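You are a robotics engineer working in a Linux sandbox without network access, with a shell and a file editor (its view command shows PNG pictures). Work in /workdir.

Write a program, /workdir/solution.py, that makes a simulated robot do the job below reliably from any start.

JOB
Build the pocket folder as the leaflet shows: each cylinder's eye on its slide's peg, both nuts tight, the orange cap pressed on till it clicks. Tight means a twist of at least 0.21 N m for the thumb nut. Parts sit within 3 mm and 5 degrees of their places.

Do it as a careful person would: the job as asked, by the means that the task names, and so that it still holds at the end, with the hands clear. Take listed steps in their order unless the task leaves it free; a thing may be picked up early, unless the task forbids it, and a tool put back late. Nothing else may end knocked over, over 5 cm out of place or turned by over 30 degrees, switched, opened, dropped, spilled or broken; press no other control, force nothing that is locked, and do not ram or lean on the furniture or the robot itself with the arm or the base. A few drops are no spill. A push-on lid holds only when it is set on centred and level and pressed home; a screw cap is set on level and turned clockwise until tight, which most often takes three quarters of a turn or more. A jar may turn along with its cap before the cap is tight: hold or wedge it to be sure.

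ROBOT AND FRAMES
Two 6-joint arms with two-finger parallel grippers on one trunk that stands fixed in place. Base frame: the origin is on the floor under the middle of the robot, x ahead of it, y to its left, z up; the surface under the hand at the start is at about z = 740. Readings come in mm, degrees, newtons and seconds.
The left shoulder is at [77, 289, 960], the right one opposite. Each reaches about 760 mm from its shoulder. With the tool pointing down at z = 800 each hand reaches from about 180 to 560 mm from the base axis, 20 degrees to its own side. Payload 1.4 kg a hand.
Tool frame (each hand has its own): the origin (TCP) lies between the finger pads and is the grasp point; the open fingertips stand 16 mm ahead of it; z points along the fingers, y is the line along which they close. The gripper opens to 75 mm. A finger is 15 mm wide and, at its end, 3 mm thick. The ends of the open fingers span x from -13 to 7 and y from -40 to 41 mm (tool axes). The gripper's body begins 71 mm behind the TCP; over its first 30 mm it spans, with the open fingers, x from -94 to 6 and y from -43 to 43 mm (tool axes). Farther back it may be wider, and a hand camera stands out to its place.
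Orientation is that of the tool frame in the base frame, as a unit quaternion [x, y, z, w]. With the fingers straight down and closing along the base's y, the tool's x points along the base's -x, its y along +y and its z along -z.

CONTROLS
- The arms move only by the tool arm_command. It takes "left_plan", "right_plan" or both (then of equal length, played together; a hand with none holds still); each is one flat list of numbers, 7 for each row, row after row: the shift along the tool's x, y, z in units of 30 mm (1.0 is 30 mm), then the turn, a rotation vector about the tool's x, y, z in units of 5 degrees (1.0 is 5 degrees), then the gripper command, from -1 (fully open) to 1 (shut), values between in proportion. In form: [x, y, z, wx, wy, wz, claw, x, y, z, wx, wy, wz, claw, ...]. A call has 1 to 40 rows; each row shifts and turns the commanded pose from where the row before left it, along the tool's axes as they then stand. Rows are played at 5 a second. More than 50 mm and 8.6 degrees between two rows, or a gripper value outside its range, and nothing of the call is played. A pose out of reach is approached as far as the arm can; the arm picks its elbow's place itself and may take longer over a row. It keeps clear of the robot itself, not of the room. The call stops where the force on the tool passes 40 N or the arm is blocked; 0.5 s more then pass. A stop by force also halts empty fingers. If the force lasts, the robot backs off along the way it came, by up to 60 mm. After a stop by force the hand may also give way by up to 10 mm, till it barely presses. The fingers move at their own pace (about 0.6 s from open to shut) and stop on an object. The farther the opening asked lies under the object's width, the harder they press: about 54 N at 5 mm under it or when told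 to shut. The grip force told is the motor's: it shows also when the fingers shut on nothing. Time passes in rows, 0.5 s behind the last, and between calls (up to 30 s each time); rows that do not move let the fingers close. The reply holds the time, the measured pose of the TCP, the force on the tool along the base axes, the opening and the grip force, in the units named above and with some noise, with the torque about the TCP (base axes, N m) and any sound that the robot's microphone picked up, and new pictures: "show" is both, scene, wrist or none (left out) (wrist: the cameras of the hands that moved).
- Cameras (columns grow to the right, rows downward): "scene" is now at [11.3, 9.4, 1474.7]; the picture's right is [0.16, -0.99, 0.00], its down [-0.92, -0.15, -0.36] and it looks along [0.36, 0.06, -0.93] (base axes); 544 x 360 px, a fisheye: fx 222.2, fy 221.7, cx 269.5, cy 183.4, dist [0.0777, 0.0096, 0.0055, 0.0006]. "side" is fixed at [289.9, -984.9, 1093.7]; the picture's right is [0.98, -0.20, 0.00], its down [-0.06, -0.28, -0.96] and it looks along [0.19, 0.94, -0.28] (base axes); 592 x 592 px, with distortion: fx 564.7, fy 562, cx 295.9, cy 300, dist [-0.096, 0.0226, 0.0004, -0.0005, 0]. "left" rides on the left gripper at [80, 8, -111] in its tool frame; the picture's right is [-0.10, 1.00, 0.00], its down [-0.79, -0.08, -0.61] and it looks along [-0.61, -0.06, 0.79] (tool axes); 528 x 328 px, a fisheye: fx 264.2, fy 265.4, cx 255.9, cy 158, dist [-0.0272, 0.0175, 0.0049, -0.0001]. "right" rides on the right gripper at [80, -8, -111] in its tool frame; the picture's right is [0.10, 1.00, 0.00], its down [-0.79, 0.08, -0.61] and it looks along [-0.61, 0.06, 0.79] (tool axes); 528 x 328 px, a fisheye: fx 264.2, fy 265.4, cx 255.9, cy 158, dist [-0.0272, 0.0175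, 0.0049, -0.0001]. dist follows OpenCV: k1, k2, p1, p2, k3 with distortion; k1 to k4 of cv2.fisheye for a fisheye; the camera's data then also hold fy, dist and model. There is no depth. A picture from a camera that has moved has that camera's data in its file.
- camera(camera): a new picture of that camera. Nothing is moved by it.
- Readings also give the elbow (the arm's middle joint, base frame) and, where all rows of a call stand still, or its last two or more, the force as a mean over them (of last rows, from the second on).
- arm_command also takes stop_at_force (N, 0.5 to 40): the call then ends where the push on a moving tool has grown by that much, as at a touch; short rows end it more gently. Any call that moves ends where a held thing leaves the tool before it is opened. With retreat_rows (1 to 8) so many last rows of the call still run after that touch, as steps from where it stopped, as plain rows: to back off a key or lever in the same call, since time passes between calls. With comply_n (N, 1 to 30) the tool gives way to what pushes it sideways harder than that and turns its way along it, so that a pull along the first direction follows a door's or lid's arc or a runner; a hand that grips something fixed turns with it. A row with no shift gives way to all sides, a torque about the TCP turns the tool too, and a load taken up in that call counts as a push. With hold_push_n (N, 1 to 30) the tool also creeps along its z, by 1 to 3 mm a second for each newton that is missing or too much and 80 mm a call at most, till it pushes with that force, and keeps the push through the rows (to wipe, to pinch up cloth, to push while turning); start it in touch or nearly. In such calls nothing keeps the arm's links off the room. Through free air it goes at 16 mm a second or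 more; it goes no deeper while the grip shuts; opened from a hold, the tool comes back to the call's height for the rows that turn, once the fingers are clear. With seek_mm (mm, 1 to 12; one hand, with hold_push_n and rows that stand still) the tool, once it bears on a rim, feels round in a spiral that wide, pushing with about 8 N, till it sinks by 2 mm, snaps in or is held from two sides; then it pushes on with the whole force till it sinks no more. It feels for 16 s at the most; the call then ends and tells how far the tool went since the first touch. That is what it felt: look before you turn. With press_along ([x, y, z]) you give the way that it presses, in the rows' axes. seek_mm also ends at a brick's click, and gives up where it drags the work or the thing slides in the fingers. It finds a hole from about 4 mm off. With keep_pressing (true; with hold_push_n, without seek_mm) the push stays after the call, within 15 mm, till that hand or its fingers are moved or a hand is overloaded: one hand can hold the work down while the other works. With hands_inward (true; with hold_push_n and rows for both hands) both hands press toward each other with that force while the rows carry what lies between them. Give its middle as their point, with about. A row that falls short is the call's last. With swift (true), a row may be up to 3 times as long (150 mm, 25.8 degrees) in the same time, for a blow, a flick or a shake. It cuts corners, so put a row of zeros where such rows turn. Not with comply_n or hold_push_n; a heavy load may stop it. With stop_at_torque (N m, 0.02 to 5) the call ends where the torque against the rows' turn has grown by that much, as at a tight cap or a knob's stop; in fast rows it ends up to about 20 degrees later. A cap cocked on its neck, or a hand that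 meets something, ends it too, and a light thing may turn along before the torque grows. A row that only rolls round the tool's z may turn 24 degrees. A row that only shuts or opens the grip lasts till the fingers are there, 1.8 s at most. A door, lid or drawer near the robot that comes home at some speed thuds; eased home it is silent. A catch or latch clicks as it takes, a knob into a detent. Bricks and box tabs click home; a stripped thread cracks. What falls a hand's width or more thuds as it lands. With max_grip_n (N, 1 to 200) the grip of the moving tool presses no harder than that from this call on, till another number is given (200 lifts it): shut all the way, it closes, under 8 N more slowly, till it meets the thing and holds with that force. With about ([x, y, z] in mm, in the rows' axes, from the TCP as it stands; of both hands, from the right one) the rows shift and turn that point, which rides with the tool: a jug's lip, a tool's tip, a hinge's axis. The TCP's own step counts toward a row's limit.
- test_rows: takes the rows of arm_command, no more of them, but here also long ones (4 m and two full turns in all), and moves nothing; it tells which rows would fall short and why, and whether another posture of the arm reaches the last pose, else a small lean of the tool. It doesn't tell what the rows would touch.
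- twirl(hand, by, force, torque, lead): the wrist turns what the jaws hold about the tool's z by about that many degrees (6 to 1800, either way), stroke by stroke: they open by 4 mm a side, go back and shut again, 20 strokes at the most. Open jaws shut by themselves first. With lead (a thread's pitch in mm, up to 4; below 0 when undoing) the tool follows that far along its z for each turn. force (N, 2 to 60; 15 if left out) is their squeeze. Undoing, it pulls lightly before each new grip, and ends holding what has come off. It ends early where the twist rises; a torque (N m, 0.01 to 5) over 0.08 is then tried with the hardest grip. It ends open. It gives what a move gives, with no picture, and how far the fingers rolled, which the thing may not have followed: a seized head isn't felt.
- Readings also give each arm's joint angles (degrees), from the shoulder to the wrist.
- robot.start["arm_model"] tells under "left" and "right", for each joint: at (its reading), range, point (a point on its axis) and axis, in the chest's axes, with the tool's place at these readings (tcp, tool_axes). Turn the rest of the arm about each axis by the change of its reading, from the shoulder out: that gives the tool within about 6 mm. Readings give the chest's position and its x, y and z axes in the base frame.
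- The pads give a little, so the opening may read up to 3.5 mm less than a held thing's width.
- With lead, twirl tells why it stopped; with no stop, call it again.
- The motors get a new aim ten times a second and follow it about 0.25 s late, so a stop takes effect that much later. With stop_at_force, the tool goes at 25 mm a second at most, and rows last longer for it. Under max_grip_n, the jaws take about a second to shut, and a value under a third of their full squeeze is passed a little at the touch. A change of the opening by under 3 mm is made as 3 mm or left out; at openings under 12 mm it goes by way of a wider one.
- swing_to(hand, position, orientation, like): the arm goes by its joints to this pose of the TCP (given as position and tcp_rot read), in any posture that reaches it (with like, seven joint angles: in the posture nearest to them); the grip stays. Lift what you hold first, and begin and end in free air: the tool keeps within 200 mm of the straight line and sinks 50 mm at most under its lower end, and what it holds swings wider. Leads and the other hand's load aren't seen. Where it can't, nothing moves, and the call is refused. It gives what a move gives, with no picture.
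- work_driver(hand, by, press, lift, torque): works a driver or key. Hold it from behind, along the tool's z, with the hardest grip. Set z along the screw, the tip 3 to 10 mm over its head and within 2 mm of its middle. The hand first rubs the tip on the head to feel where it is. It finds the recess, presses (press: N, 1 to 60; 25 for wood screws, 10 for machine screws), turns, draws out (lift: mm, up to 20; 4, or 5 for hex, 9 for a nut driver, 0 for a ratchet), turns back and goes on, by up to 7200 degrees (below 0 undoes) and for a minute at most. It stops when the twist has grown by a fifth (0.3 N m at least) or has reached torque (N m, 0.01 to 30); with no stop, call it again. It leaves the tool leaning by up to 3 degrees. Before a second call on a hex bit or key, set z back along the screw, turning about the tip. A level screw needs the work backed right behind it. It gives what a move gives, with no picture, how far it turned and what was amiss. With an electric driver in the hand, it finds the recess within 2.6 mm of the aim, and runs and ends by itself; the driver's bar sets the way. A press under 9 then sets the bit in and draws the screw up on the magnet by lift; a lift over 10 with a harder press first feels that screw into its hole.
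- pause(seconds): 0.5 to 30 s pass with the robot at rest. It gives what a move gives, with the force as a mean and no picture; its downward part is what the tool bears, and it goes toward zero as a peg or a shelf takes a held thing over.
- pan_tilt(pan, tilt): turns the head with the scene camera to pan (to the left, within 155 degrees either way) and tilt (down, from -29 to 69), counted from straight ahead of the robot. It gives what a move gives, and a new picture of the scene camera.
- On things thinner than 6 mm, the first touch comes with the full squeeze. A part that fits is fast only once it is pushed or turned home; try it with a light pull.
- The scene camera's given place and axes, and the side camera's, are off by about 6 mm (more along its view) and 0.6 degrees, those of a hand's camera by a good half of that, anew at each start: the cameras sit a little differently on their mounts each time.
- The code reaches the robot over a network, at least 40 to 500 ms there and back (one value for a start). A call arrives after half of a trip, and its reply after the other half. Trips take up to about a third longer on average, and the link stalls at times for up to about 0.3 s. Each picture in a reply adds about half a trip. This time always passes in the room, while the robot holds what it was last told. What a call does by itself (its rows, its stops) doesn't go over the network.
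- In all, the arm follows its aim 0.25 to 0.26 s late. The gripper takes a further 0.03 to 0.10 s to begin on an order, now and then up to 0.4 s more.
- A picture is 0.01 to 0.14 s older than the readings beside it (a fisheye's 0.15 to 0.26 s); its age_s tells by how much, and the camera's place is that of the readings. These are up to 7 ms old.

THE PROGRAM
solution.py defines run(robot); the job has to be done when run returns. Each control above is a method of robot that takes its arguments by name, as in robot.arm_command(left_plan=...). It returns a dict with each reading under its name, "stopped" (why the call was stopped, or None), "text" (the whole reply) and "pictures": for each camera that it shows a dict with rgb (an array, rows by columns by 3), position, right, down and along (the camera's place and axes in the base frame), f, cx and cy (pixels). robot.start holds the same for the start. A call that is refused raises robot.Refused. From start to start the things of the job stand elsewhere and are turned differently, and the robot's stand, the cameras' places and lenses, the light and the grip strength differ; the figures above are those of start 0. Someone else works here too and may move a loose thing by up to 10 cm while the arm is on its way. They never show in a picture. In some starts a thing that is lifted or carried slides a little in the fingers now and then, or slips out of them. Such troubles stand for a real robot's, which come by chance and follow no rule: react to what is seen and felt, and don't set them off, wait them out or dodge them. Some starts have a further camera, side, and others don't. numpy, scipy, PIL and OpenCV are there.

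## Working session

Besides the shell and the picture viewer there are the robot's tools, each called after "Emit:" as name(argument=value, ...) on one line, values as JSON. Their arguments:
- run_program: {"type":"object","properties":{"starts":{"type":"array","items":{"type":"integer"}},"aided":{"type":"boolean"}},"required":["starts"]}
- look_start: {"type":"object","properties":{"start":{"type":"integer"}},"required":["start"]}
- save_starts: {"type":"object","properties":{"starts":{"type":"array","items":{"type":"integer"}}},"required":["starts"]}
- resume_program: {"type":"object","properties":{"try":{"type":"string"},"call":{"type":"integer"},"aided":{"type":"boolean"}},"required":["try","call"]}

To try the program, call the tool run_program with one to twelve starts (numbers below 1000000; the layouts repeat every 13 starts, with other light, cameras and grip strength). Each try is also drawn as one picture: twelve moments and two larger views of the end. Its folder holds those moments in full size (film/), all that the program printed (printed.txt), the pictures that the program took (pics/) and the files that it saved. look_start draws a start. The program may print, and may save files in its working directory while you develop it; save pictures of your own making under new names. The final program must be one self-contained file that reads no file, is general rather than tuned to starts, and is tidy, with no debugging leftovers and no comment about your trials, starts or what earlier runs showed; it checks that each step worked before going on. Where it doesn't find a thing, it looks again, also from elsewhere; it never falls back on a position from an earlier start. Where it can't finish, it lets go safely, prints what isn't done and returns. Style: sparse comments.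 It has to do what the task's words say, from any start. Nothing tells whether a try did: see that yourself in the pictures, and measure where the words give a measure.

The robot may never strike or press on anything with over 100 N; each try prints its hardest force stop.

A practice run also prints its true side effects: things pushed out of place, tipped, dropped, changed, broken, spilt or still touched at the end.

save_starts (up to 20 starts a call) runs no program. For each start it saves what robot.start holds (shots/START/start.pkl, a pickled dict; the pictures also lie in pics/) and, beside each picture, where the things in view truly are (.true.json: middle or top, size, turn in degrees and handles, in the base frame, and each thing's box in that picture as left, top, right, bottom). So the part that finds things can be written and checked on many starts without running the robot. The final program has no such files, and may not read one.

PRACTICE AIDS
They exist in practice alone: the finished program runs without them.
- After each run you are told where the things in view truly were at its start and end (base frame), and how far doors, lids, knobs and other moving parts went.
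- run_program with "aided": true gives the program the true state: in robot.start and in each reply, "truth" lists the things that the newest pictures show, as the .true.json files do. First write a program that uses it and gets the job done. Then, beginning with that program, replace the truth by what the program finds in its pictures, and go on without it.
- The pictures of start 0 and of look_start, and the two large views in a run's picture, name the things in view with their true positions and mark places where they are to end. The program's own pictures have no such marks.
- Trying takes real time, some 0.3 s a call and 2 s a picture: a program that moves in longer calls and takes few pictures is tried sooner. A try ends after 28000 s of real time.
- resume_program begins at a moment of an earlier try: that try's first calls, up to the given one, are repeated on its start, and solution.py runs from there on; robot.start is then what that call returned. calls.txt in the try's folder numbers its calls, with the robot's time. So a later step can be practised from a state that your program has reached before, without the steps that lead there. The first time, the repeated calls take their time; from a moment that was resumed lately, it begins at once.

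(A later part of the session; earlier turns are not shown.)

```bash
cd /workdir; cat src/c_view.py src/d_find.py
```

```text
# ---------------------------------------------------------------- pictures

class View:
    """A fisheye picture. pose is the best estimate of the camera's place."""

    def __init__(self, picture):
        self.data, self.rgb = picture, picture["rgb"]
        u, _, v = np.linalg.svd(np.array([picture["right"], picture["down"], picture["along"]]).T)
        self.pose = shift(*picture["position"])
        self.pose[:3, :3] = u @ v
        self.soft = cv2.GaussianBlur(self.rgb.astype(np.float32), (0, 0), 0.6)
        self.tones = self.soft @ np.array([[0.3, 0.59, 0.11], [0.6, -0.6, 0], [-0.2, -0.3, 0.5]], np.float32).T
        self.focal = np.array([picture["f"], picture["fy"]])
        self.centre = np.array([picture["cx"], picture["cy"]])
        self.grid = np.mgrid[:self.rgb.shape[1], :self.rgb.shape[0]].T.astype(float)
        self.free = norm((self.grid - self.centre) / self.focal, axis=2) < 1.07
        self.chamfers = None

    def bend(self, angle):
        return angle * np.polyval(list(self.data["dist"])[::-1] + [1], angle * angle)

    def project(self, P):
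        r = np.hypot(P[..., :1], P[..., 1:2]) + 1e-9
        return P[..., :2] / r * self.bend(np.arctan2(r, P[..., 2:])) * self.focal + self.centre

    def pixels(self, points):
        return self.project(carry(inv(self.pose), points))

    def rays(self, uv):
        d = (uv - self.centre) / self.focal
        angles = np.linspace(0, 1.7, 400)
        angle = np.interp(norm(d, axis=-1, keepdims=True), self.bend(angles), angles)
        return np.concatenate([unit(d) * np.sin(angle), np.cos(angle)], -1) @ self.pose[:3, :3].T

    def ground(self, uv, z):
        ray, eye = self.rays(uv), self.pose[:3, 3]
        return eye + ray * (z - eye[2]) / np.minimum(ray[..., 2:], -1e-3)

    def shows(self, uv):
        height, width = self.free.shape
        u, v = np.moveaxis(np.round(uv).astype(int), -1, 0)
        inside = (u > 2) & (u < width - 3) & (v > 2) & (v < height - 3)
        return inside & self.free[np.clip(v, 0, height - 1), np.clip(u, 0, width - 1)]

    def share(self, thing):
        return self.shows(self.pixels(carry(thing.pose, thing.shape.cloud))).mean()

    def silhouette(self, thing, paints=None):
        mask = np.zeros(self.free.shape, np.uint8)
        for corners, paint in zip(thing.shape.corners, thing.shape.paints):
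            if paints is None or paint in paints:
                steps = np.linspace(0, 1, 5)[:, None, None, None] if len(corners) < 12 else np.zeros((1, 1, 1, 1))
                P = carry(inv(self.pose) @ thing.pose, (corners + steps * (corners[:, None] - corners)).reshape(-1, 3))
                P = P[P[:, 2] > -0.1 * norm(P, axis=1)]
                if len(P) > 2:
                    cv2.fillConvexPoly(mask, cv2.convexHull(np.round(self.project(P) * 8).astype(np.int32)), 1, shift=3)
        return mask > 0

    def outline(self, thing, others):
        """The thing's visible edge points: own frame, pixels, normals, weights and pixel gradients."""
        T = inv(self.pose) @ thing.pose
        eye = inv(T)[:3, 3]
        P, tangent = thing.shape.contour(eye)
        keep = np.flatnonzero(self.shows(self.project(carry(T, P))))
        keep = keep[~thing.shape.hides(eye, P[keep], -0.15)]
        for other in others:
            if other is not thing and len(keep):
                A = inv(other.pose) @ thing.pose
                keep = keep[~other.shape.hides(carry(A, eye[None])[0], carry(A, P[keep]), -0.3)]
        P, tangent = P[keep], tangent[keep]
        uv = self.project(carry(T, P))
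        slopes = np.stack([self.project(carry(T, P + 0.1 * e)) - uv for e in np.eye(3)], -1) * 10
        run = np.einsum("pij,pj->pi", slopes, tangent)
        return P, uv, unit(run[:, ::-1] * [1, -1]), np.minimum(norm(run, axis=1), 1.3), slopes

    def search(self, uv, normal, reach):
        """Offset along each normal of the likeliest edge, and how clear it is."""
        steps = np.arange(-reach - 1, reach + 1.01, 0.5)
        profile = 0
        for aside in -0.8, 0, 0.8:
            Q = (uv + aside * normal[:, ::-1] * [1, -1])[:, None] + normal[:, None] * steps[:, None]
            profile = profile + cv2.remap(self.tones, Q.astype(np.float32), None, cv2.INTER_CUBIC, None, cv2.BORDER_REPLICATE) / 3
        g = norm(profile[:, 2:] - profile[:, :-2], axis=2)
        before, here, after = g[:, :-2], g[:, 1:-1], g[:, 2:]
        peak = (here >= before) & (here > after) & (here > 3)
        offset = peak * (steps[2:-2] + 0.25 * (before - after) / np.minimum(before - 2 * here + after, -1e-6))
        score = peak * np.minimum(here, 25) * np.exp(-1.1 * (offset / reach) ** 2)
        best = np.arange(len(uv)), score.argmax(1)
        return offset[best], np.minimum(here[best] / 12, 1) * peak[best]

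    def chamfer(self):
        if self.chamfers is None:
            gx, gy = cv2.Sobel(self.tones, cv2.CV_32F, 1, 0) / 8, cv2.Sobel(self.tones, cv2.CV_32F, 0, 1) / 8
            a, b, c = (gx * gx).sum(2), (gx * gy).sum(2), (gy * gy).sum(2)
            angle, size = np.arctan2(2 * b, a - c) / 2, 10 * np.sqrt(a + c)
            edges = cv2.Canny((size * np.cos(angle)).astype(np.int16), (size * np.sin(angle)).astype(np.int16), 30, 50, L2gradient=True)
            gaps = [(edges == 0) | (np.abs(np.sin(angle - k * np.pi / 8)) > 0.36) for k in range(8)]
            self.chamfers = np.array([cv2.distanceTransform(g.astype(np.uint8), cv2.DIST_L2, 3) for g in gaps])
        return self.chamfers


def motion_slopes(P, slopes):
    """Pixel shift of each point for a twist of its frame."""
    return np.concatenate([slopes, np.radians(np.cross(P[:, None], slopes))], -1)


def anneal(view, uv, normal, weight, J, cov, rng, count=500):
    """Random search for the twist that lays an outline on the picture's edges."""
    pick = rng.permutation(len(uv))[:300]
    uv, normal, weight = uv[pick], normal[pick], weight[pick]
    root = np.linalg.cholesky(cov + 1e-9 * np.eye(6))
    J = J[pick] @ root
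    spread = np.sqrt((J * J).sum((1, 2)).mean())
    if spread < 1.5:
        return np.zeros(6)
    chamfers = np.where(view.free, view.chamfer(), -1)
    chamfers[:, [0, -1]] = chamfers[:, :, [0, -1]] = -1
    height, width = view.free.shape
    way = np.round(bearing(normal) / 22.5).astype(int) % 8
    Z = rng.normal(size=(3 * count, 6)) * rng.uniform(0, 1.5, (3 * count, 1))
    for level in range(9):
        Q = uv + 0.5 + (Z @ J.reshape(-1, 6).T).reshape(len(Z), -1, 2)
        d = chamfers[way, np.clip(Q[..., 1], 0, height - 1).astype(int), np.clip(Q[..., 0], 0, width - 1).astype(int)]
        misses = np.where(d < 0, 0.6, np.minimum(d / max(min(spread / 2, 10) * 0.75 ** level, 2.5), 1))
        best = Z[np.argsort(misses @ weight / weight.sum() + 0.004 * (Z * Z).sum(1))[:count // 20]]
        scatter = 0.3 * np.cov(best.T) + np.eye(6) * (0.25 * 0.7 ** level) ** 2
        Z = np.vstack([best, best[rng.integers(len(best), size=count)] + rng.multivariate_normal(np.zeros(6), scatter, count)])
    return root @ best[0]


def frame_change(T):
    """Takes a twist in the frame T to the same motion in the frame that T is given in."""
    R = T[:3, :3]
    return np.block([[R, np.radians(np.cross(T[:3, 3], R.T).T)], [np.zeros((3, 3)), R]])


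def sigmas(*values):
    return np.diag(np.square(np.array(values, float)))


def fit(view, camera_cov, fixed, loose, others=(), held=None):
    """Moves the camera and the loose things (thing: covariance) till their outlines meet the picture.

    The held thing rides with the camera. Returns the covariances and each thing's edge support.
    """
    rng = np.random.default_rng(0)
    things = list(fixed) + list(loose)
    scene = things + [t for t in others if t not in things]
    start = [view.pose] + [inv(view.pose) @ t.pose if t is held else t.pose for t in loose]
    prior = inv(block_diag(camera_cov, *loose.values()) + 1e-8 * np.eye(6 * len(start)))
    x = np.zeros((len(start), 6))

    def trace(chosen):
        view.pose = start[0] @ twist(x[0])
        for k, t in enumerate(loose, 1):
            t.pose = (view.pose if t is held else np.eye(4)) @ start[k] @ twist(x[k])
        rows = []
        for t in chosen:
            P, uv, normal, weight, slopes = view.outline(t, scene)
            own, J = motion_slopes(P, slopes), np.zeros((len(P), 2, len(x), 6))
            if t is not held:
                J[:, :, 0] = -own @ frame_change(inv(t.pose) @ view.pose)
            if t in loose:
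                J[:, :, 1 + list(loose).index(t)] = own
            rows.append((uv, normal, weight, J, np.full(len(P), things.index(t))))
        return [np.concatenate(column) for column in zip(*rows)]

    if fixed:
        for share in 1, 0.1:
            uv, normal, weight, J, _ = trace(fixed)
            if weight.sum() > 40:
                x[0] += anneal(view, uv, normal, weight, J[:, :, 0], camera_cov * share, rng)
    for k, t in enumerate(loose, 1):
        uv, normal, weight, J, _ = trace([t])
        if weight.sum() > 6:
            x[k] += anneal(view, uv, normal, weight, J[:, :, k], loose[t], rng, 250)
    for reach in 4, 3, 2, 2:
        uv, normal, weight, J, owner = trace(things)
        if len(uv) == 0:
            return inv(prior), {t: (0.0, 0.0) for t in things}
        A = np.einsum("pi,pij->pj", normal, J.reshape(len(J), 2, -1))
        offset, clear = view.search(uv, normal, reach)
        step = np.zeros(x.size)
        for _ in range(5):
            w = 2 * clear * weight / (1 + (3 * (offset - A @ step) / reach) ** 2)
            information = A.T @ (A * w[:, None]) + prior
            step = np.linalg.solve(information, A.T @ (w * offset) - prior @ x.ravel())
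        x += step.reshape(-1, 6)
    trace(things[:1])
    good = weight * (clear > 0) * (np.abs(offset - A @ step) < 1)
    seen = [weight[owner == k].sum() for k in range(len(things))]
    return inv(information), {t: (good[owner == k].sum() / (seen[k] + 2), seen[k]) for k, t in enumerate(things)}


# ---------------------------------------------------------------- finding things

FAMILIES = {"blue": ["cylinder"], "brass": ["long slide", "short slide"], "red": ["bar"], "orange": ["cap"],
            "grey": ["template"], "black": ["nut"], "white": ["sleeve"]}
WARM = "brass", "orange", "red"
TABLE_TINT = np.array([0.9, 1.0, 0.93], np.float32)


def grown(mask, pixels):
    return cv2.dilate(mask.astype(np.uint8), np.ones((2 * pixels + 1,) * 2)) > 0


def lying_doubt(thing, mm, degrees):
    """How far off a loose part may be, in its own frame: along the ground, or every way if it may be propped up."""
    spin = 0 if thing.kind in ROUND and abs(thing.pose[2, 2]) > 0.99 else degrees
    change = frame_change(inv(thing.pose) @ shift(*thing.middle))
    return change @ sigmas(mm, mm, *np.array([mm / 2, degrees, degrees]) * thing.propped, spin) @ change.T


def level_at(plate, place):
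    return DECK if (np.abs(carry(inv(plate.pose), place[None])[0, :2]) < PLATE_HALF).all() else TABLE


def find_plate(view):
    xs, ys = np.arange(200, 900, 4.0), np.arange(-700, 700, 4.0)
    uv = view.pixels(np.stack(np.broadcast_arrays(xs[:, None], ys[None], DECK), -1))
    colours, shown = cv2.remap(view.soft, uv.astype(np.float32), None, cv2.INTER_LINEAR) + 1, view.shows(uv)
    r, g, b = np.moveaxis(colours / np.median(colours[shown], axis=0), -1, 0)
    bluish = shown & (b > 1.1 * g) & (b > 1.06 * r) & (b > 0.5) & (r > 0.35)
    u, v = np.mgrid[-60:61, -60:61] * 4.0
    best = 0.4, None
    for yaw in range(-45, 46, 3):
        a, b = np.abs(carry(turn(2, -yaw), np.stack([u, v, 0 * u], -1))[..., :2]).transpose(2, 0, 1)
        inner, outer = (a < 131) & (b < 185), (a < 151) & (b < 205)
        score = cv2.filter2D(bluish.astype(np.float32), -1, (2.0 * inner - outer) / inner.sum())
        i, j = np.unravel_index(score.argmax(), score.shape)
        if score[i, j] > best[0]:
            best = score[i, j], Thing("plate", planar(xs[i], ys[j], DECK, yaw))
    if best[1] and fit(view, sigmas(0, 0, 0, 0.5, 0.5, 0.5), [], {best[1]: sigmas(6, 6, 0, 0, 0, 2)})[1][best[1]][0] > 0.55:
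        return best[1]


def find_leaflet(view, plate):
    best = 0.4, None
    for x in 170, 230:
        for y in range(-240, 241, 60):
            leaflet = Thing("leaflet", plate.pose @ shift(x, y, TABLE - DECK))
            support = fit(view, sigmas(0, 0, 0, 0.1, 0.1, 0.1), [], {leaflet: sigmas(25, 30, 0, 0, 0, 8)})[1][leaflet][0]
            if support > best[0]:
                best = support, leaflet
    return best[1]


def paint_masks(view, plate, known):
    """The pixels of each paint, those where a loose part could show, and those that are taken up."""
    ground = view.ground(view.grid, TABLE)
    x, y = ground[..., 0], np.abs(ground[..., 1])
    free = view.free & (x > 100) & (x < 950) & (y < 800) & (norm(ground - view.pose[:3, 3], axis=2) < 800)
    free &= ~grown(view.silhouette(BODY) | view.silhouette(plate, ("",)), 1)
    taken = np.any([grown(view.silhouette(thing), 1) for thing in known] + [~free], axis=0)
    bare = ~taken & ~view.silhouette(plate) & (x < 800) & (y < 600)
    if bare.sum() < 3000:
        return {}, free, taken
    colours = cv2.GaussianBlur(view.soft, (0, 0), 0.7) / np.median(view.soft[bare], axis=0) * TABLE_TINT
    r, g, b = np.moveaxis(colours, -1, 0)
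    warm, hue = (r - b > 0.16 * r) & (r > 0.93 * g) & (r > 0.3), (g - b) / np.maximum(r - b, 0.01)
    blue = (b - r > 0.3 * b) & (b > 0.3) & (b > g)
    black = (np.maximum(r, b) < 0.58) & ~warm & ~blue
    white = (np.abs(2 * g - r - b) < 0.09 * g) & (np.abs(r - b) < 0.08 * g) & ~black
    masks = {"blue": blue, "brass": warm & (hue > 0.58), "orange": warm & (hue > 0.27) & (hue < 0.58),
             "red": warm & (hue < 0.27), "black": black, "white": white, "grey": black | white}
    return masks, free, taken


def overlap(seen, blob, free):
    return (seen & blob).sum() / ((seen & free | blob).sum() + 0.25 * (seen & ~free).sum())


def match(view, thing, paints, blob, free):
    """Slides the thing till its painted silhouette is centred on the blob; returns their overlap."""
    target = view.ground(np.argwhere(blob).mean(0)[::-1], thing.middle[2])
    thing.pose = shift(*target - thing.middle) @ thing.pose
    for _ in range(4):
        seen = view.silhouette(thing, paints)
        moments = cv2.moments((seen & free).view(np.uint8))
        if moments["m00"] == 0:
            return 0.0
        miss = target - view.ground(np.array([moments["m10"], moments["m01"]]) / moments["m00"], target[2])
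        if norm(miss) < 1.5:
            break
        thing.pose = shift(*miss) @ thing.pose
    return overlap(seen, blob, free)


def gauged(view, part, scene):
    """The part itself, or the slide of the other length if the blade's outer ends say so."""
    if "slide" in part.kind:
        P, uv, normal, weight, _ = view.outline(Thing("long slide", part.pose), [t for t in scene if t is not part])
        outer = np.abs(P[:, 1]) > 31
        if weight[outer].sum() > 10:
            offset, clear = view.search(uv[outer], normal[outer], 3)
            share = np.average(clear * (np.abs(offset) < 1.5), weights=weight[outer])
            kind = "long slide" if share > 0.7 else "short slide" if share < 0.25 else part.kind
            if kind != part.kind:
                other = Thing(kind, part.pose, quality=part.quality)
                other.propped = part.propped
                return other
    return part


def explain(view, blob, free, kinds, paints, level, scene, fallen):
    """The part that best accounts for a blob. A fallen one may have tumbled, or lean on something."""
    def judge(thing, mm, degrees):
        support, weight = fit(view, np.zeros((6, 6)), [], {thing: lying_doubt(thing, mm, degrees)}, scene)[1][thing]
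        thing.quality = support * overlap(view.silhouette(thing, paints), blob, free) * view.share(thing) * weight / (weight + 8)

    guesses = []
    for kind in kinds:
        for rest, _ in rests(kind)[:None if fallen else 1]:
            span = 1 if kind in ROUND and abs(rest[2, 2]) > 0.9 else 180 if kind in ("bar", "sleeve") else 360
            things = [Thing(kind, planar(0, 0, level, yaw) @ grounded(kind, rest)) for yaw in range(0, span, 10)]
            overlaps = np.array([match(view, t, paints, blob, free) for t in things])
            peaks = (overlaps >= np.roll(overlaps, 1)) & (overlaps >= np.roll(overlaps, -1)) & (overlaps > (0.35 if fallen else 0.45))
            guesses += [(overlaps[i], things[i]) for i in np.flatnonzero(peaks)]
    things = [thing for _, thing in sorted(guesses, key=lambda guess: -guess[0])[:10 if fallen else 4]]
    for thing in things:
        thing.propped = fallen and clearance(thing, scene) < 6
        for mm, degrees in ((12, 14), (5, 6), (3, 3)) if thing.propped else ((3, 5),):
            judge(thing, mm, degrees)
    if fallen: dbg('  explain', [(t.kind[:3], round(t.quality, 2), int(tilt(t.pose)), t.propped) for t in things])  #D
    return max(things, key=lambda t: t.quality, default=None)


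def spot(view, plate, known, fallen):
    """The parts that the picture shows besides the known things. The fallen kinds may lie on top of these."""
    masks, anywhere, taken = paint_masks(view, plate, known)
    found = []
    for paint, kinds in FAMILIES.items() if masks else ():
        paints, fell = ("white", "black") if paint == "grey" else (paint,), bool(fallen & set(kinds))
        alike = ("",) + (WARM if paint in WARM else paints)
        free = anywhere & ~np.any([grown(view.silhouette(t, alike), 2) for t in known + found], axis=0) if fell else ~taken
        mask = cv2.morphologyEx((masks[paint] & free).astype(np.uint8), cv2.MORPH_CLOSE, np.ones((3, 3)))
        count, labels, stats, centres = cv2.connectedComponentsWithStats(cv2.morphologyEx(mask, cv2.MORPH_OPEN, np.ones((2, 2))))
        for k in np.flatnonzero(stats[1:, cv2.CC_STAT_AREA] > 25) + 1:
            place, blob = view.ground(centres[k], TABLE + 8), labels == k
            area = blob.sum() * (norm(place - view.pose[:3, 3]) / view.focal[0] / SHAPES[kinds[0]].radius) ** 2
            ring = grown(blob, 6) & ~grown(blob, 3) & ~taken
            if 0.12 < area < 4.5 and np.any([mask[ring] for mask in masks.values()], axis=0).sum() <= 0.4 * ring.sum():
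                thing = explain(view, blob, free, kinds, paints, level_at(plate, place), known + [plate], fell)
                if thing and thing.quality > 0.25:
                    found.append(gauged(view, thing, known))
                    taken = taken | grown(view.silhouette(found[-1]), 1)
    return found
```

```bash
cd /workdir; cat src/e_arm.py src/f_plan.py
```

```text
# ---------------------------------------------------------------- arms

WEIGHT = {"template": 3.2, "long slide": 1.5, "short slide": 1.2, "cylinder": 0.8, "sleeve": 0, "bar": 1.4, "nut": 0, "cap": 0}
PAD, SIGHT = np.array([2.0, 0, 11]), np.array([-0.61, 0, 0.79])


class Arm:
    """One arm: its readings, a filter for where it truly is, and moves that allow for friction."""

    # Filter state: joint offsets, sag, backlash, local joint error, base error, tool error, local shift.
    SPREAD = np.r_[[2.5] * 6, 0, 0.1, 0.15, 0.7, 0.7, 0, [0.3] * 6, [0.2] * 6,
                   12, 12, 10, 0.5, 0.5, 0, 0.7, 0.7, 0.7, 0.3, 0.3, 0.3, [0.5] * 3]
    LOCAL = np.r_[18:24, 36:39]
    # Friction holds a joint while its aim lies within BAND of it. WAY is the direction in which it arrives.
    BAND = np.array([0.4, 1.6, 0.85, 0.9, 0.75, 0.6])
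    WAY = np.array([1, 1, 1, -1, 1, 1])
    BACK_OFF = np.array([0.7, 2.0, 1.0, 1.5, 1.4, 1.4])
    SHOULDER = np.eye(6)[1]
    STIFFNESS = np.radians([80, 80, 80, 10, 10, 10])

    def __init__(self, robot, name):
        self.robot, self.name, self.side = robot, name, SIDE[name]
        self.x, self.cov = np.zeros(39), sigmas(*self.SPREAD)
        self.slack, self.bias = np.zeros(6), np.array([0, -0.3, -0.2, 0, 0, 0])
        self.q, self.grip, self.mount, self.held, self.synced, self.clicked = None, -1.0, None, None, False, False
        self.shyness = 14.0
        self.read(robot.start)
        self.aim = self.q

    def read(self, reply):
        self.reply = reply
        self.reading = shift(*reply[self.name + "_position"])
        self.reading[:3, :3] = Rotation.from_quat(reply[self.name + "_tcp_rot"]).as_matrix()
        self.opening, self.torque = reply[self.name + "_grip_width"], reply[self.name + "_ft_torque"]
        self.clicked |= bool(re.search(r"heard:.*(snap|click)", reply.get("text", "")))
        q = np.delete(reply[self.name + "_joint angles"], 2)
        errors = untwist(inv(self.reading) @ forward(self.side, q + np.vstack([np.zeros(6), np.eye(6) * 0.01])))
        errors /= [0.08, 0.08, 0.08, 0.04, 0.04, 0.04]
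        J = (errors[1:] - errors[0]).T / 0.01
        q = q - np.linalg.solve(J.T @ J + np.eye(6) / 0.035 ** 2, J.T @ errors[0])
        if self.q is not None:
            keep = np.ones(39)
            keep[self.LOCAL] = np.exp(-(norm(q - self.q) + 0.1) / 40)
            self.x = self.x * keep
            self.cov = self.cov * np.outer(keep, keep) + np.diag((1 - keep ** 2) * self.SPREAD ** 2)
        self.q = q

    def load(self, q, own=1.0, push=0.0):
        """Torques of the arm's own weight and of the held part, less those of a downward push, in N m."""
        shoulder, elbow, fourth, wrist, tool = links(self.side, q)
        at = [T[..., :3, 3] for T in (shoulder, elbow, fourth, wrist)] + [(tool @ [-44, 0, -96, 1])[..., :3]]
        weights = [(14.7, (at[0] + at[1]) / 2), (9.8, (at[1] + at[2]) / 2), (4.4, at[2]), (3.9, at[3]), (6.9, at[4])]
        weights = [(own * w, c) for w, c in weights]
        weights.append(((WEIGHT[self.held.kind] if self.held else 0) - push, (tool @ np.r_[PAD, 1])[..., :3]))
        axes = [shoulder[..., :3, 1]] * 3 + [wrist[..., :3, 0] * self.side, tool[..., :3, 2] * -self.side]
        torques = np.zeros(np.shape(q))
        for j, (axis, pivot, first) in enumerate(zip(axes, at[:4] + [wrist[..., :3, 3]], (0, 1, 3, 4, 5))):
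            torques[..., j + 1] = sum(w * (np.cross(c - pivot, -UP) * axis).sum(-1) for w, c in weights[first:]) / 1000
        return torques

    def idle(self, q, push=0.0):
        """The aim that leaves the joints in the middle of their friction while the tool pushes down."""
        return q + self.bias - self.load(q, 0, push) / self.STIFFNESS

    def errors(self, q, slack, x):
        base = shift(60, 300 * self.side, 960)
        joints = x[..., :6] + x[..., 6:12] * self.load(q) + x[..., 12:18] * slack + x[..., 18:24]
        return joints, shift(*x[..., 36:].T) @ base @ twist(x[..., 24:30]) @ inv(base), twist(x[..., 30:36])

    def place_of(self, q, slack, x=None):
        joints, base, tool = self.errors(q, slack, self.x if x is None else x)
        return base @ forward(self.side, q + joints) @ tool

    @property
    def pose(self):
        return self.place_of(self.q, self.slack)

    @property
    def gripping(self):
        return bool(self.held) and self.opening > self.width - 6

    def joints_for(self, T, slack=0):
        _, base, tool = self.errors(self.q, slack, self.x)
        q = true = inverse(self.side, inv(base) @ T @ inv(tool))
        for _ in range(2):
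            q = true - self.errors(q, slack, self.x)[0]
        return q

    def camera_slopes(self):
        cameras = self.place_of(self.q, self.slack, self.x + np.vstack([np.zeros(39), np.eye(39) * 0.01])) @ self.mount
        return cameras[0], untwist(inv(cameras[0]) @ cameras[1:]).T / 0.01

    def learn(self, camera, camera_cov):
        """Takes over what a picture told about the camera's place."""
        for final in False, False, True:
            guess, H = self.camera_slopes()
            gain = self.cov @ H.T @ inv(H @ self.cov @ H.T + 1e-8 * np.eye(6))
            self.x = self.x + gain @ untwist(inv(guess) @ camera)
            if final:
                self.cov = self.cov - gain @ (H @ self.cov @ H.T - camera_cov) @ gain.T
                self.cov = (self.cov + self.cov.T) / 2

    def swing(self, T):
        """Goes by the joints to a pose, which also makes the commanded pose known."""
        aim = self.joints_for(T)
        goal = forward(self.side, aim)
        before = self.q
        self.call("swing_to", hand=self.name, position=goal[:3, 3].tolist(), like=np.insert(aim, 2, 0).tolist(),
                  orientation=Rotation.from_matrix(goal[:3, :3]).as_quat().tolist())
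        self.aim, self.slack, self.synced = aim, np.clip((self.q - before) / 2, -1, 1), True

    def call(self, control, **options):
        try:
            self.read(getattr(self.robot, control)(**options))
        except self.robot.Refused as refusal:
            raise Trouble("the %s arm refused a move (%s)" % (self.name, refusal))
        return self.reply

    def play(self, aims, pace=1.0, still=1, **options):
        """Commands the joints along straight pieces through the given aims."""
        path = [self.aim]
        for aim in np.clip(aims, LOW + [1, 1, 3, 1, 1, 1], HIGH - 1):
            poses = forward(self.side, np.linspace(path[-1], aim, 9))
            rates = norm(untwist(inv(poses[:-1]) @ poses[1:]).reshape(8, 2, 3), axis=2) * 8 / [32, 6]
            count = max(rates.max(), np.abs(aim - path[-1]).max() / 8) / pace
            path += list(np.linspace(path[-1], aim, int(count) + 2)[1:])
        path = np.array(path + [path[-1]] * still)
        poses = forward(self.side, path)
        steps = untwist(inv(poses[:-1]) @ poses[1:]) / [30, 30, 30, 5, 5, 5]
        rows = np.c_[steps, np.full(len(steps), self.grip)]
        model = self.q
        for aim in path:
            moved = np.clip(0, aim - self.idle(model) - self.BAND, aim - self.idle(model) + self.BAND)
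            model, self.slack = model + moved, np.clip(self.slack + moved * 3, -1, 1)
        for first in range(0, len(rows), 40):
            reply = self.call("arm_command", **{self.name + "_plan": rows[first:first + 40].ravel().tolist()}, **options)
            if reply["stopped"] or "short by" in reply["text"]:
                self.aim, self.synced = self.q, False
                self.shyness += 5 * ("robot's body" in reply["text"])
                raise Trouble("the %s arm fell short: %s" % (self.name, reply["stopped"] or "out of reach"))
        self.aim = path[-1]

    def reachable(self, T):
        q = self.joints_for(T, self.WAY)
        if (q < LOW + [1, 1, 6, 1, 1, 1]).any() or (q > HIGH - 1).any():
            raise Trouble("a pose is out of the %s arm's reach" % self.name)
        return q

    def aims(self, path, push=0.0):
        """The aims that draw the joints along a path against their friction."""
        pull, last, aims = np.clip(self.aim - self.idle(self.q, push), -self.BAND, self.BAND), self.q, []
        for q in path:
            moving = np.abs(q - last) > 0.2
            pull, last = np.where(moving, self.BAND * np.sign(q - last), pull), np.where(moving, q, last)
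            aims.append(self.idle(q, push) + pull)
        return aims

    def move(self, T, via=()):
        self.play(self.aims(list(via) + [self.reachable(T)]), still=2)

    def line(self, start, T):
        count = int(norm(T[:3, 3] - start[:3, 3]) / 6) + 1
        poses = start @ twist(untwist(inv(start) @ T) * np.arange(1, count + 1)[:, None] / count)
        return self.reachable(poses) + self.joints_for(start, self.slack) - self.joints_for(start, self.WAY)

    def glide(self, T, push=0.0):
        """Goes to a pose with the tool in a straight line."""
        self.play(self.aims(self.line(self.pose, T), push), 0.5)

    def rise(self, height):
        try:
            path = self.line(self.pose, shift(z=height) @ self.pose)
        except Trouble:
            path = [self.raised(self.q, height)]
        self.play(self.aims(path), 0.5)

    def raised(self, q, height):
        """The joints after a turn of the shoulder alone that lifts the tool by so much."""
        z = forward(self.side, np.array([q, q - self.SHOULDER]))[:, 2, 3]
        return q - self.SHOULDER * height / (z[1] - z[0])

    def arrive(self, q, gain):
        """Backs every joint off and comes down on q, so that friction and backlash repeat."""
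        aim, back = self.idle(q) + self.WAY * self.BAND, self.WAY * self.BACK_OFF
        start = aim - back - 2 * self.WAY * self.BAND
        ramp = [np.where(self.SHOULDER, *shares) for shares in ((1, 0.7), (0.65, 0.25), (0.3, 0), (0, 0))]
        self.play([np.where(self.SHOULDER, start, self.aim), start, start] + [aim - back * share for share in ramp], 1.4)
        if np.abs(q - self.q).max() > 7:
            self.aim, self.synced = self.q, False
            raise Trouble("the %s arm strayed from its aim" % self.name)
        self.bias = np.clip(self.bias + gain * np.clip(q - self.q, -1.5, 1.5), -2.5, 2.5)

    def hover(self, T, tolerance=2.0):
        for attempt in range(int(6 / tolerance)):
            self.arrive(self.reachable(T), 0.5 if attempt else 0.9)
            if norm((self.pose - T)[:2, 3]) < tolerance:
                return

    def landing(self, T):
        """The joints at which a turn of the shoulder alone brings the tool to the height of the pose."""
        return self.raised(self.q, (T - self.pose)[2, 3])

    def landing_miss(self, T, points):
        return norm((carry(self.place_of(self.landing(T), self.slack), points) - carry(T, points))[:, :2], axis=1).max()

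    def poise(self, T, height, points, tolerance):
        """Hovers so that the shoulder alone will land the points (tool frame) where the pose has them."""
        for attempt in range(12):
            self.arrive(self.raised(self.reachable(T), height), 0.35)
            dbg('    poise', round(self.landing_miss(T, points), 2), self.raised(self.reachable(T), height) - self.q)  #D
            if self.landing_miss(T, points) < tolerance * (1 + attempt / 8):
                return

    def dip(self, depth):
        """Lowers the tool by the shoulder alone; tells whether it got so far."""
        goal, z = self.raised(self.q, -depth), self.pose[2, 3] - depth
        for extra in 0, 0.3, 0.6:
            self.play([self.idle(goal) + self.BAND * [0.4, 1, 0.6, 0.3, 0.4, 0.4] + extra * self.SHOULDER], 0.2)
            if self.pose[2, 3] < z + 1.5:
                return True
        return False

    def press(self, force):
        """Bears straight down on what the tool touches."""
        self.play([self.idle(self.q, force) + self.BAND * [0, 1, 0.6, 0, 0, 0]], 0.3)

    def wiggle(self, force, size):
        """Eases off and bears down again while the wrist strains to and fro."""
        idle, phase = self.idle(self.q), np.linspace(0, np.pi, 25)[:, None]
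        bearing_down = self.idle(self.q, force) + self.BAND * [0, 1, 0.6, 0, 0, 0] - idle
        self.play(idle + bearing_down * (0.2 - 0.8 * np.cos(phase)) + np.sin(phase * [0, 0, 0, 10, 8, 6]) * size)

    def relax(self):
        self.play([self.idle(self.q)])

    def open(self, opening):
        self.grip = float(np.clip(1 - opening / 37.5, -1, 1))
        self.play([self.aim], still=1)

    def shut(self, force=200):
        self.grip = 1.0
        self.play([self.aim], still=2, max_grip_n=force)

    def let_go(self, opening):
        self.relax()
        self.open(opening)
        self.rise(40)

    def picture(self):
        """A picture with the hand masked out, and the doubt about the camera's place."""
        view = View(self.robot.camera(camera=self.name)["pictures"][self.name])
        if self.mount is None:
            fingers = Thing("fingers", self.reading, finger_outline(self.opening))
            fit(view, sigmas(2, 2, 4.5, 0.3, 0.3, 0.3), [fingers], {})
            self.mount = inv(self.reading) @ view.pose
        view.pose, H = self.camera_slopes()
        hand = Thing("hand", self.pose, hand_shape(self.side, self.opening + 1))
        view.free &= ~grown(view.silhouette(hand, ("finger", "body")), 2)
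        return view, H @ self.cov @ H.T

    def faces(self, thing):
        to = thing.middle - (self.pose @ [80, 0, -111, 1])[:3]
        return norm(to) < 480 and unit(to) @ self.pose[:3, :3] @ SIGHT > 0.45

    def slip_doubt(self, scale):
        """How far the held thing may have moved between the pads, in its own frame."""
        fall, depth = np.r_[self.pose[2, :3], 0, 0, 0] * scale, np.r_[SIGHT, 0, 0, 0] * (self.held.kind not in ROUND)
        change = frame_change(inv(self.hold) @ shift(*PAD))
        return change @ (sigmas(0.1, 0.4, 0.1, 0.6, 0.5 + scale, 0.6) + np.outer(fall, fall) + np.outer(depth, depth)) @ change.T


# ---------------------------------------------------------------- grasps and routes

ALL_ROUND = tuple(range(0, 360, 10))
# Where to pinch: x, y, height of the fingertips' lowest corner, headings, width, cost.
SITES = {
    "template": [(0, y, 6, (90, 270), 15, abs(y + 5) / 15) for y in (-20, -5, 10)],
    "slide": [(x, 0, 7.5, (0, 180), 21.5, abs(x) / 15) for x in (-4, 6)] + [(5.25, 0, 5.5, (90, 270), 42.3, 0)],
    "cylinder": [(x, 0, z, (0, 180), 29.6, abs(x - 16) / 20 + z / 30) for x in (6, 16, 26) for z in (8, 16)]
    + [(16.55, -y * k, 5, (90 * k,), 39.7, y / 2) for y in (13, 15) for k in (1, -1)],
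    "sleeve": [(0, 0, z, ALL_ROUND, 18, z / 30) for z in (7, 13)],
    "bar": [(x, 0, 2, (0, 180), 23.8, abs(x) / 15) for x in (-30, -15, 0, 15, 30)],
    "nut": [(0, 0, z, ALL_ROUND, 27.2, z / 30) for z in (3.5, 7)],
    "cap": [(0, 0, z, ALL_ROUND, 19.6, z / 30) for z in (7, 13)],
}
# Where to pinch a tumbled part from any side: a point, the line along which the fingers close, width.
TUMBLED_SITES = {
    "cylinder": [((x, 0, z), turn(2, a), 29.6) for x in (8, 16.5, 25) for z in (9, 16) for a in (0, 180)]
    + [((16.55, y, z), turn(2, a), 39.7) for y in (-8, 8) for z in (7, 13) for a in (90, 270)]
    + [((x, y, 12.75), turn(0, a), 25.5) for x in (20, 28) for y in (-5, 5) for a in (90, 270)],
    **{kind: [((0, 0, z), turn(2, a), width) for z in heights for a in range(0, 360, 15)]
       for kind, heights, width in (("sleeve", (7, 14.5), 18), ("nut", (6, 9.3), 27.2), ("cap", (7, 15), 19.6))},
}
LEANS = np.arange(-15, 56, 5.0)
SPOTS = np.array([planar(x, y, TABLE, yaw) for x in range(270, 600, 35) for y in range(-480, 481, 40) for yaw in range(0, 360, 20)])


def robot_body():
    s = Shape(20.0)
    s.box(-100, 162, -600, 600, 700, 850, sharp=False)
    for y in 300, -300:
        s.tube((60, y, 850), (60, y, 1010), 72)
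    return Thing("robot", np.eye(4), s.finish())


BODY = robot_body()


def outward(arm, place):
    return (place - [60, 300 * arm.side, 0]) * [1, 1, 0]


def pinch(x, y, low, heading, lean):
    drop = 5 * np.cos(np.radians(lean)) + 5 * np.abs(np.sin(np.radians(lean)))
    return shift(x, y, low + drop) @ pointing(heading, lean) @ shift(*-PAD)


@cache
def grasps(kind):
    """Tool poses in the part's frame, with their widths and costs."""
    rows = np.array([(x, y, low, heading, lean, width, cost + (lean / 30) ** 2)
                     for x, y, low, headings, width, cost in SITES[kind.split()[-1]] for heading in headings for lean in LEANS])
    part = [Thing(kind, np.eye(4))]
    rows = rows[[all(clearance(Thing("hand", pinch(*row[:5]), hand_shape(1.0, row[5] + gap)), part, 4.0) > 2 for gap in (14, 26)) for row in rows]]
    return pinch(*rows.T[:5]), rows[:, 5], rows[:, 6]


@cache
def tumbled_grasps(kind):
    rows = [(shift(*point) @ axes @ turn(1, angle) @ shift(*-PAD), width) for point, axes, width in TUMBLED_SITES[kind] for angle in range(0, 360, 10)]
    part = [Thing(kind, np.eye(4))]
    rows = [(G, width) for G, width in rows if all(clearance(Thing("hand", G, hand_shape(1.0, width + gap)), part, 4.0) > 2 for gap in (14, 26))]
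    return np.array([G for G, _ in rows]), np.array([width for _, width in rows])


def grasps_for(part):
    """The grasps that suit the way the part lies."""
    if tilt(part.pose) < 25 or part.kind not in TUMBLES:
        return grasps(part.kind)
    G, widths = tumbled_grasps(part.kind)
    leans, slants = tilt(part.pose @ G @ FLIP), np.abs((part.pose @ G)[:, 2, 1])
    keep = (leans < 66) & (slants < 0.45)
    return G[keep], widths[keep], ((leans / 40) ** 2 + (slants * 6) ** 2 + norm(carry(G, PAD[None])[:, 0] - part.shape.middle, axis=1) / 8)[keep]


def strain(q, elbow):
    """The cost of a posture; infinite where the joints have no room left to correct."""
    room = np.minimum(q - LOW, np.minimum(HIGH, [180, 180, 156, 180, 180, 180]) - q)
    cost = (np.maximum(1 - room / 25, 0) ** 2).sum(-1) * 2 + (np.maximum(60 - q[..., 2], 0) / 12) ** 2
    return np.where((room.min(-1) < 6) | (q[..., 2] < elbow), np.inf, cost)


def reach_cost(arm, poses, rise, elbow=30):
    return np.maximum(strain(arm.joints_for(poses), elbow), strain(arm.joints_for(shift(z=rise) @ poses), elbow))


def body_room(arm, hand, q, far):
    """The robot stops short of its own body, going by the commanded pose."""
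    return clearance(hand.at(forward(arm.side, q)), [BODY], far + arm.shyness) - arm.shyness


def hand_room(arm, pose, opening, obstacles, rises=(0,), floor=1.0):
    hand = Thing("hand", pose, hand_shape(arm.side, opening))
    if hand.bottom < TABLE + floor:
        return 0.0
    room = min(clearance(hand.at(shift(z=rise) @ pose), obstacles + [BODY]) for rise in rises)
    return min(room, body_room(arm, hand, arm.joints_for(pose), 12.0)) if pose[0, 3] < 380 else room


def room_cost(arm, pose, opening, obstacles, least, floor=1.0):
    room = hand_room(arm, pose, opening, obstacles, (0, 12, 25), floor)
    return np.inf if room < least else 4 / room


def cheapest(costs, extra):
    """The index with the least sum of a known cost and one that is dear to work out."""
    best = np.inf, None
    for i in np.argsort(costs, axis=None):
        if costs.flat[i] >= best[0]:
            break
        index = np.unravel_index(i, costs.shape)
        best = min(best, (costs.flat[i] + extra(*index), index), key=lambda pair: pair[0])
    return best


def free_spot(part, scene, hands, away=0, lying=np.eye(4)):
    """The cost and pose of a clear place for the part where each (arm, grasp, width) can hold it."""
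    spots, distances = SPOTS @ lying, norm(SPOTS[:, :3, 3] - part.pose[:3, 3], axis=1)
    costs = sum(reach_cost(arm, spots @ grasp, 30) for arm, grasp, _ in hands) + np.where(distances < away, np.inf, distances / 300)
    margin = 22 if tilt(lying) < 5 else 45

    def room(k):
        if clearance(part.at(spots[k]), scene + [BODY], margin + 3.0) < margin:
            return np.inf
        return sum(room_cost(arm, spots[k] @ grasp, width + 14, scene, 6, -2) for arm, grasp, width in hands)

    cost, best = cheapest(costs, room)
    return cost, best and spots[best]


def set_down(arm, kind, grasp, width):
    """The cost and the way of laying down a part so held that it comes to rest as nearly upright as can be."""
    options = [(np.inf, None)]
    for lean in range(-30, 61, 5):
        lying = grounded(kind, pointing(0, lean) @ inv(grasp))
        if Thing("hand", lying @ grasp, hand_shape(arm.side, width + 14)).bottom > 1:
            for rest, regrasps in rests(kind):
                off = abs(tilt(lying) - tilt(rest)) if kind in ROUND else tilt(lying @ inv(rest))
                if off < 21:
                    options.append((12 * regrasps + (off / 8) ** 2 + (lean / 40) ** 2, lying))
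    return min(options, key=lambda option: option[0])


def hooks(part, out):
    """The points of the part's upper rims that face outward, with the cost of dragging it by each."""
    edges = part.shape.edges
    points, sides = carry(part.pose, edges[:, :3]), (edges[:, 6:9] + edges[:, 9:] - UP) @ part.pose[:3, :3].T
    upper = (np.maximum(edges[:, 8], edges[:, 11]) > 0.9) & (edges[:, 2] > 8) & (sides @ out > 0.6)
    offsets = points - part.middle
    costs = np.abs(np.cross(offsets, out)[:, 2]) / 4 + 6 * (1 - sides @ out) + np.maximum(-offsets @ out, 0) / 2 + edges[:, 2] / 10
    best = []
    for i in np.argsort(costs):
        if upper[i] and all(norm(points[i] - points[j]) > 6 for j in best):
            best.append(i)
    return zip(points[best[:8]], costs[best[:8]])


def plan_drag(arms, part, scene):
    """An arm, an opening, a pose with the back of the lower finger over the part's far rim, and a free shift inward; or None."""
    arm = min(arms, key=lambda arm: norm(outward(arm, part.middle)))
    out = unit(outward(arm, part.middle))
    touches = []
    for point, cost in hooks(part, out):
        for over, aside, lean, k, opening in product((6, 3, -5), (0, 15, -15), range(40, 71, 5), (1, -1), (0, 30, 60)):
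            back = 2, k * (opening / 2 + 2.8 + max(over, 0) / 6), 16 - max(over, 0)
            T = shift(*point + min(over, 0) * out) @ pointing(bearing(out) + aside, lean, 90 * k) @ shift(*-np.array(back))
            touches.append((T, opening, cost + (6 - over) + (lean / 25) ** 2 + abs(aside) / 10 - opening / 60))
    poses, openings, costs = map(np.array, zip(*touches))
    drags = np.array([(turn(2, angle) @ np.r_[-length * out, 1])[:3] for angle in range(-30, 31, 15) for length in (20, 40, 60)])
    least = min(6, clearance(part, scene) - 1)
    ways = [[shift(*drag * share) for share in np.linspace(1, 0, int(norm(drag) / 10), endpoint=False)] for drag in drags]
    free = [all(clearance(part.at(step @ part.pose), scene + [BODY]) > least for step in way) for way in ways]
    drag_costs = np.where(free, 200 / -(drags @ out) + np.abs(np.cross(drags, out)[:, 2]) / 10, np.inf)

    @cache
    def start_room(i):
        return room_cost(arm, poses[i], openings[i], scene + [part.at(shift(z=-5) @ part.pose)], 3, 8)

    def room(i, k):
        if start_room(i) == np.inf:
            return np.inf
        return start_room(i) + max(room_cost(arm, shift(z=-5) @ step @ poses[i], openings[i], scene, 2) for step in ways[k]) * 3

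    _, best = cheapest((costs + reach_cost(arm, poses, 30, 22))[:, None] + drag_costs, room)
    return best and (arm, openings[best[0]], poses[best[0]], drags[best[1]])


def route(arm, goal, obstacles, opening=None):
    """Joint waypoints to the goal, raised at the shoulder as far as the hand and its load need."""
    start, end = arm.q, arm.joints_for(goal)
    hand = Thing("hand", None, hand_shape(arm.side, max(arm.opening, opening or 0)))
    loads = [(hand, np.eye(4))] + ([(arm.held, arm.hold)] if arm.held else [])

    def room(q):
        T = arm.place_of(q, 0)
        bodies = [t.at(T @ offset) for t, offset in loads]
        rooms = [min(clearance(b, obstacles + [BODY], 20.0), b.bottom - TABLE) for b in bodies]
        return min(rooms + [body_room(arm, hand, q, 12.0) + 8])

    rooms = room(start), room(end)
    for lift, fold in (0, 0), (3, 0), (6, 0), (10, 0), (15, 0), (22, 0), (5, -15), (25, 15), (15, -30), (35, 30):
        change = np.array([0, -lift, fold, 0, 0, 0])
        path = [start, start + change, end + change, end] if lift else [start, end]
        samples = np.vstack([np.linspace(a, b, int(np.abs(b - a).max() / 2) + 2) for a, b in zip(path, path[1:])])
        places = arm.place_of(samples, 0)[:, :3, 3]
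        needs = np.minimum(19, np.minimum(rooms[0] + norm(places - places[0], axis=1) / 8, rooms[1] + norm(places - places[-1], axis=1) / 8) - 3)
        if all(room(q) > need for q, need in zip(samples, needs)):
            return path[1:-1]
    raise Trouble("no free way for the %s arm" % arm.name)
```

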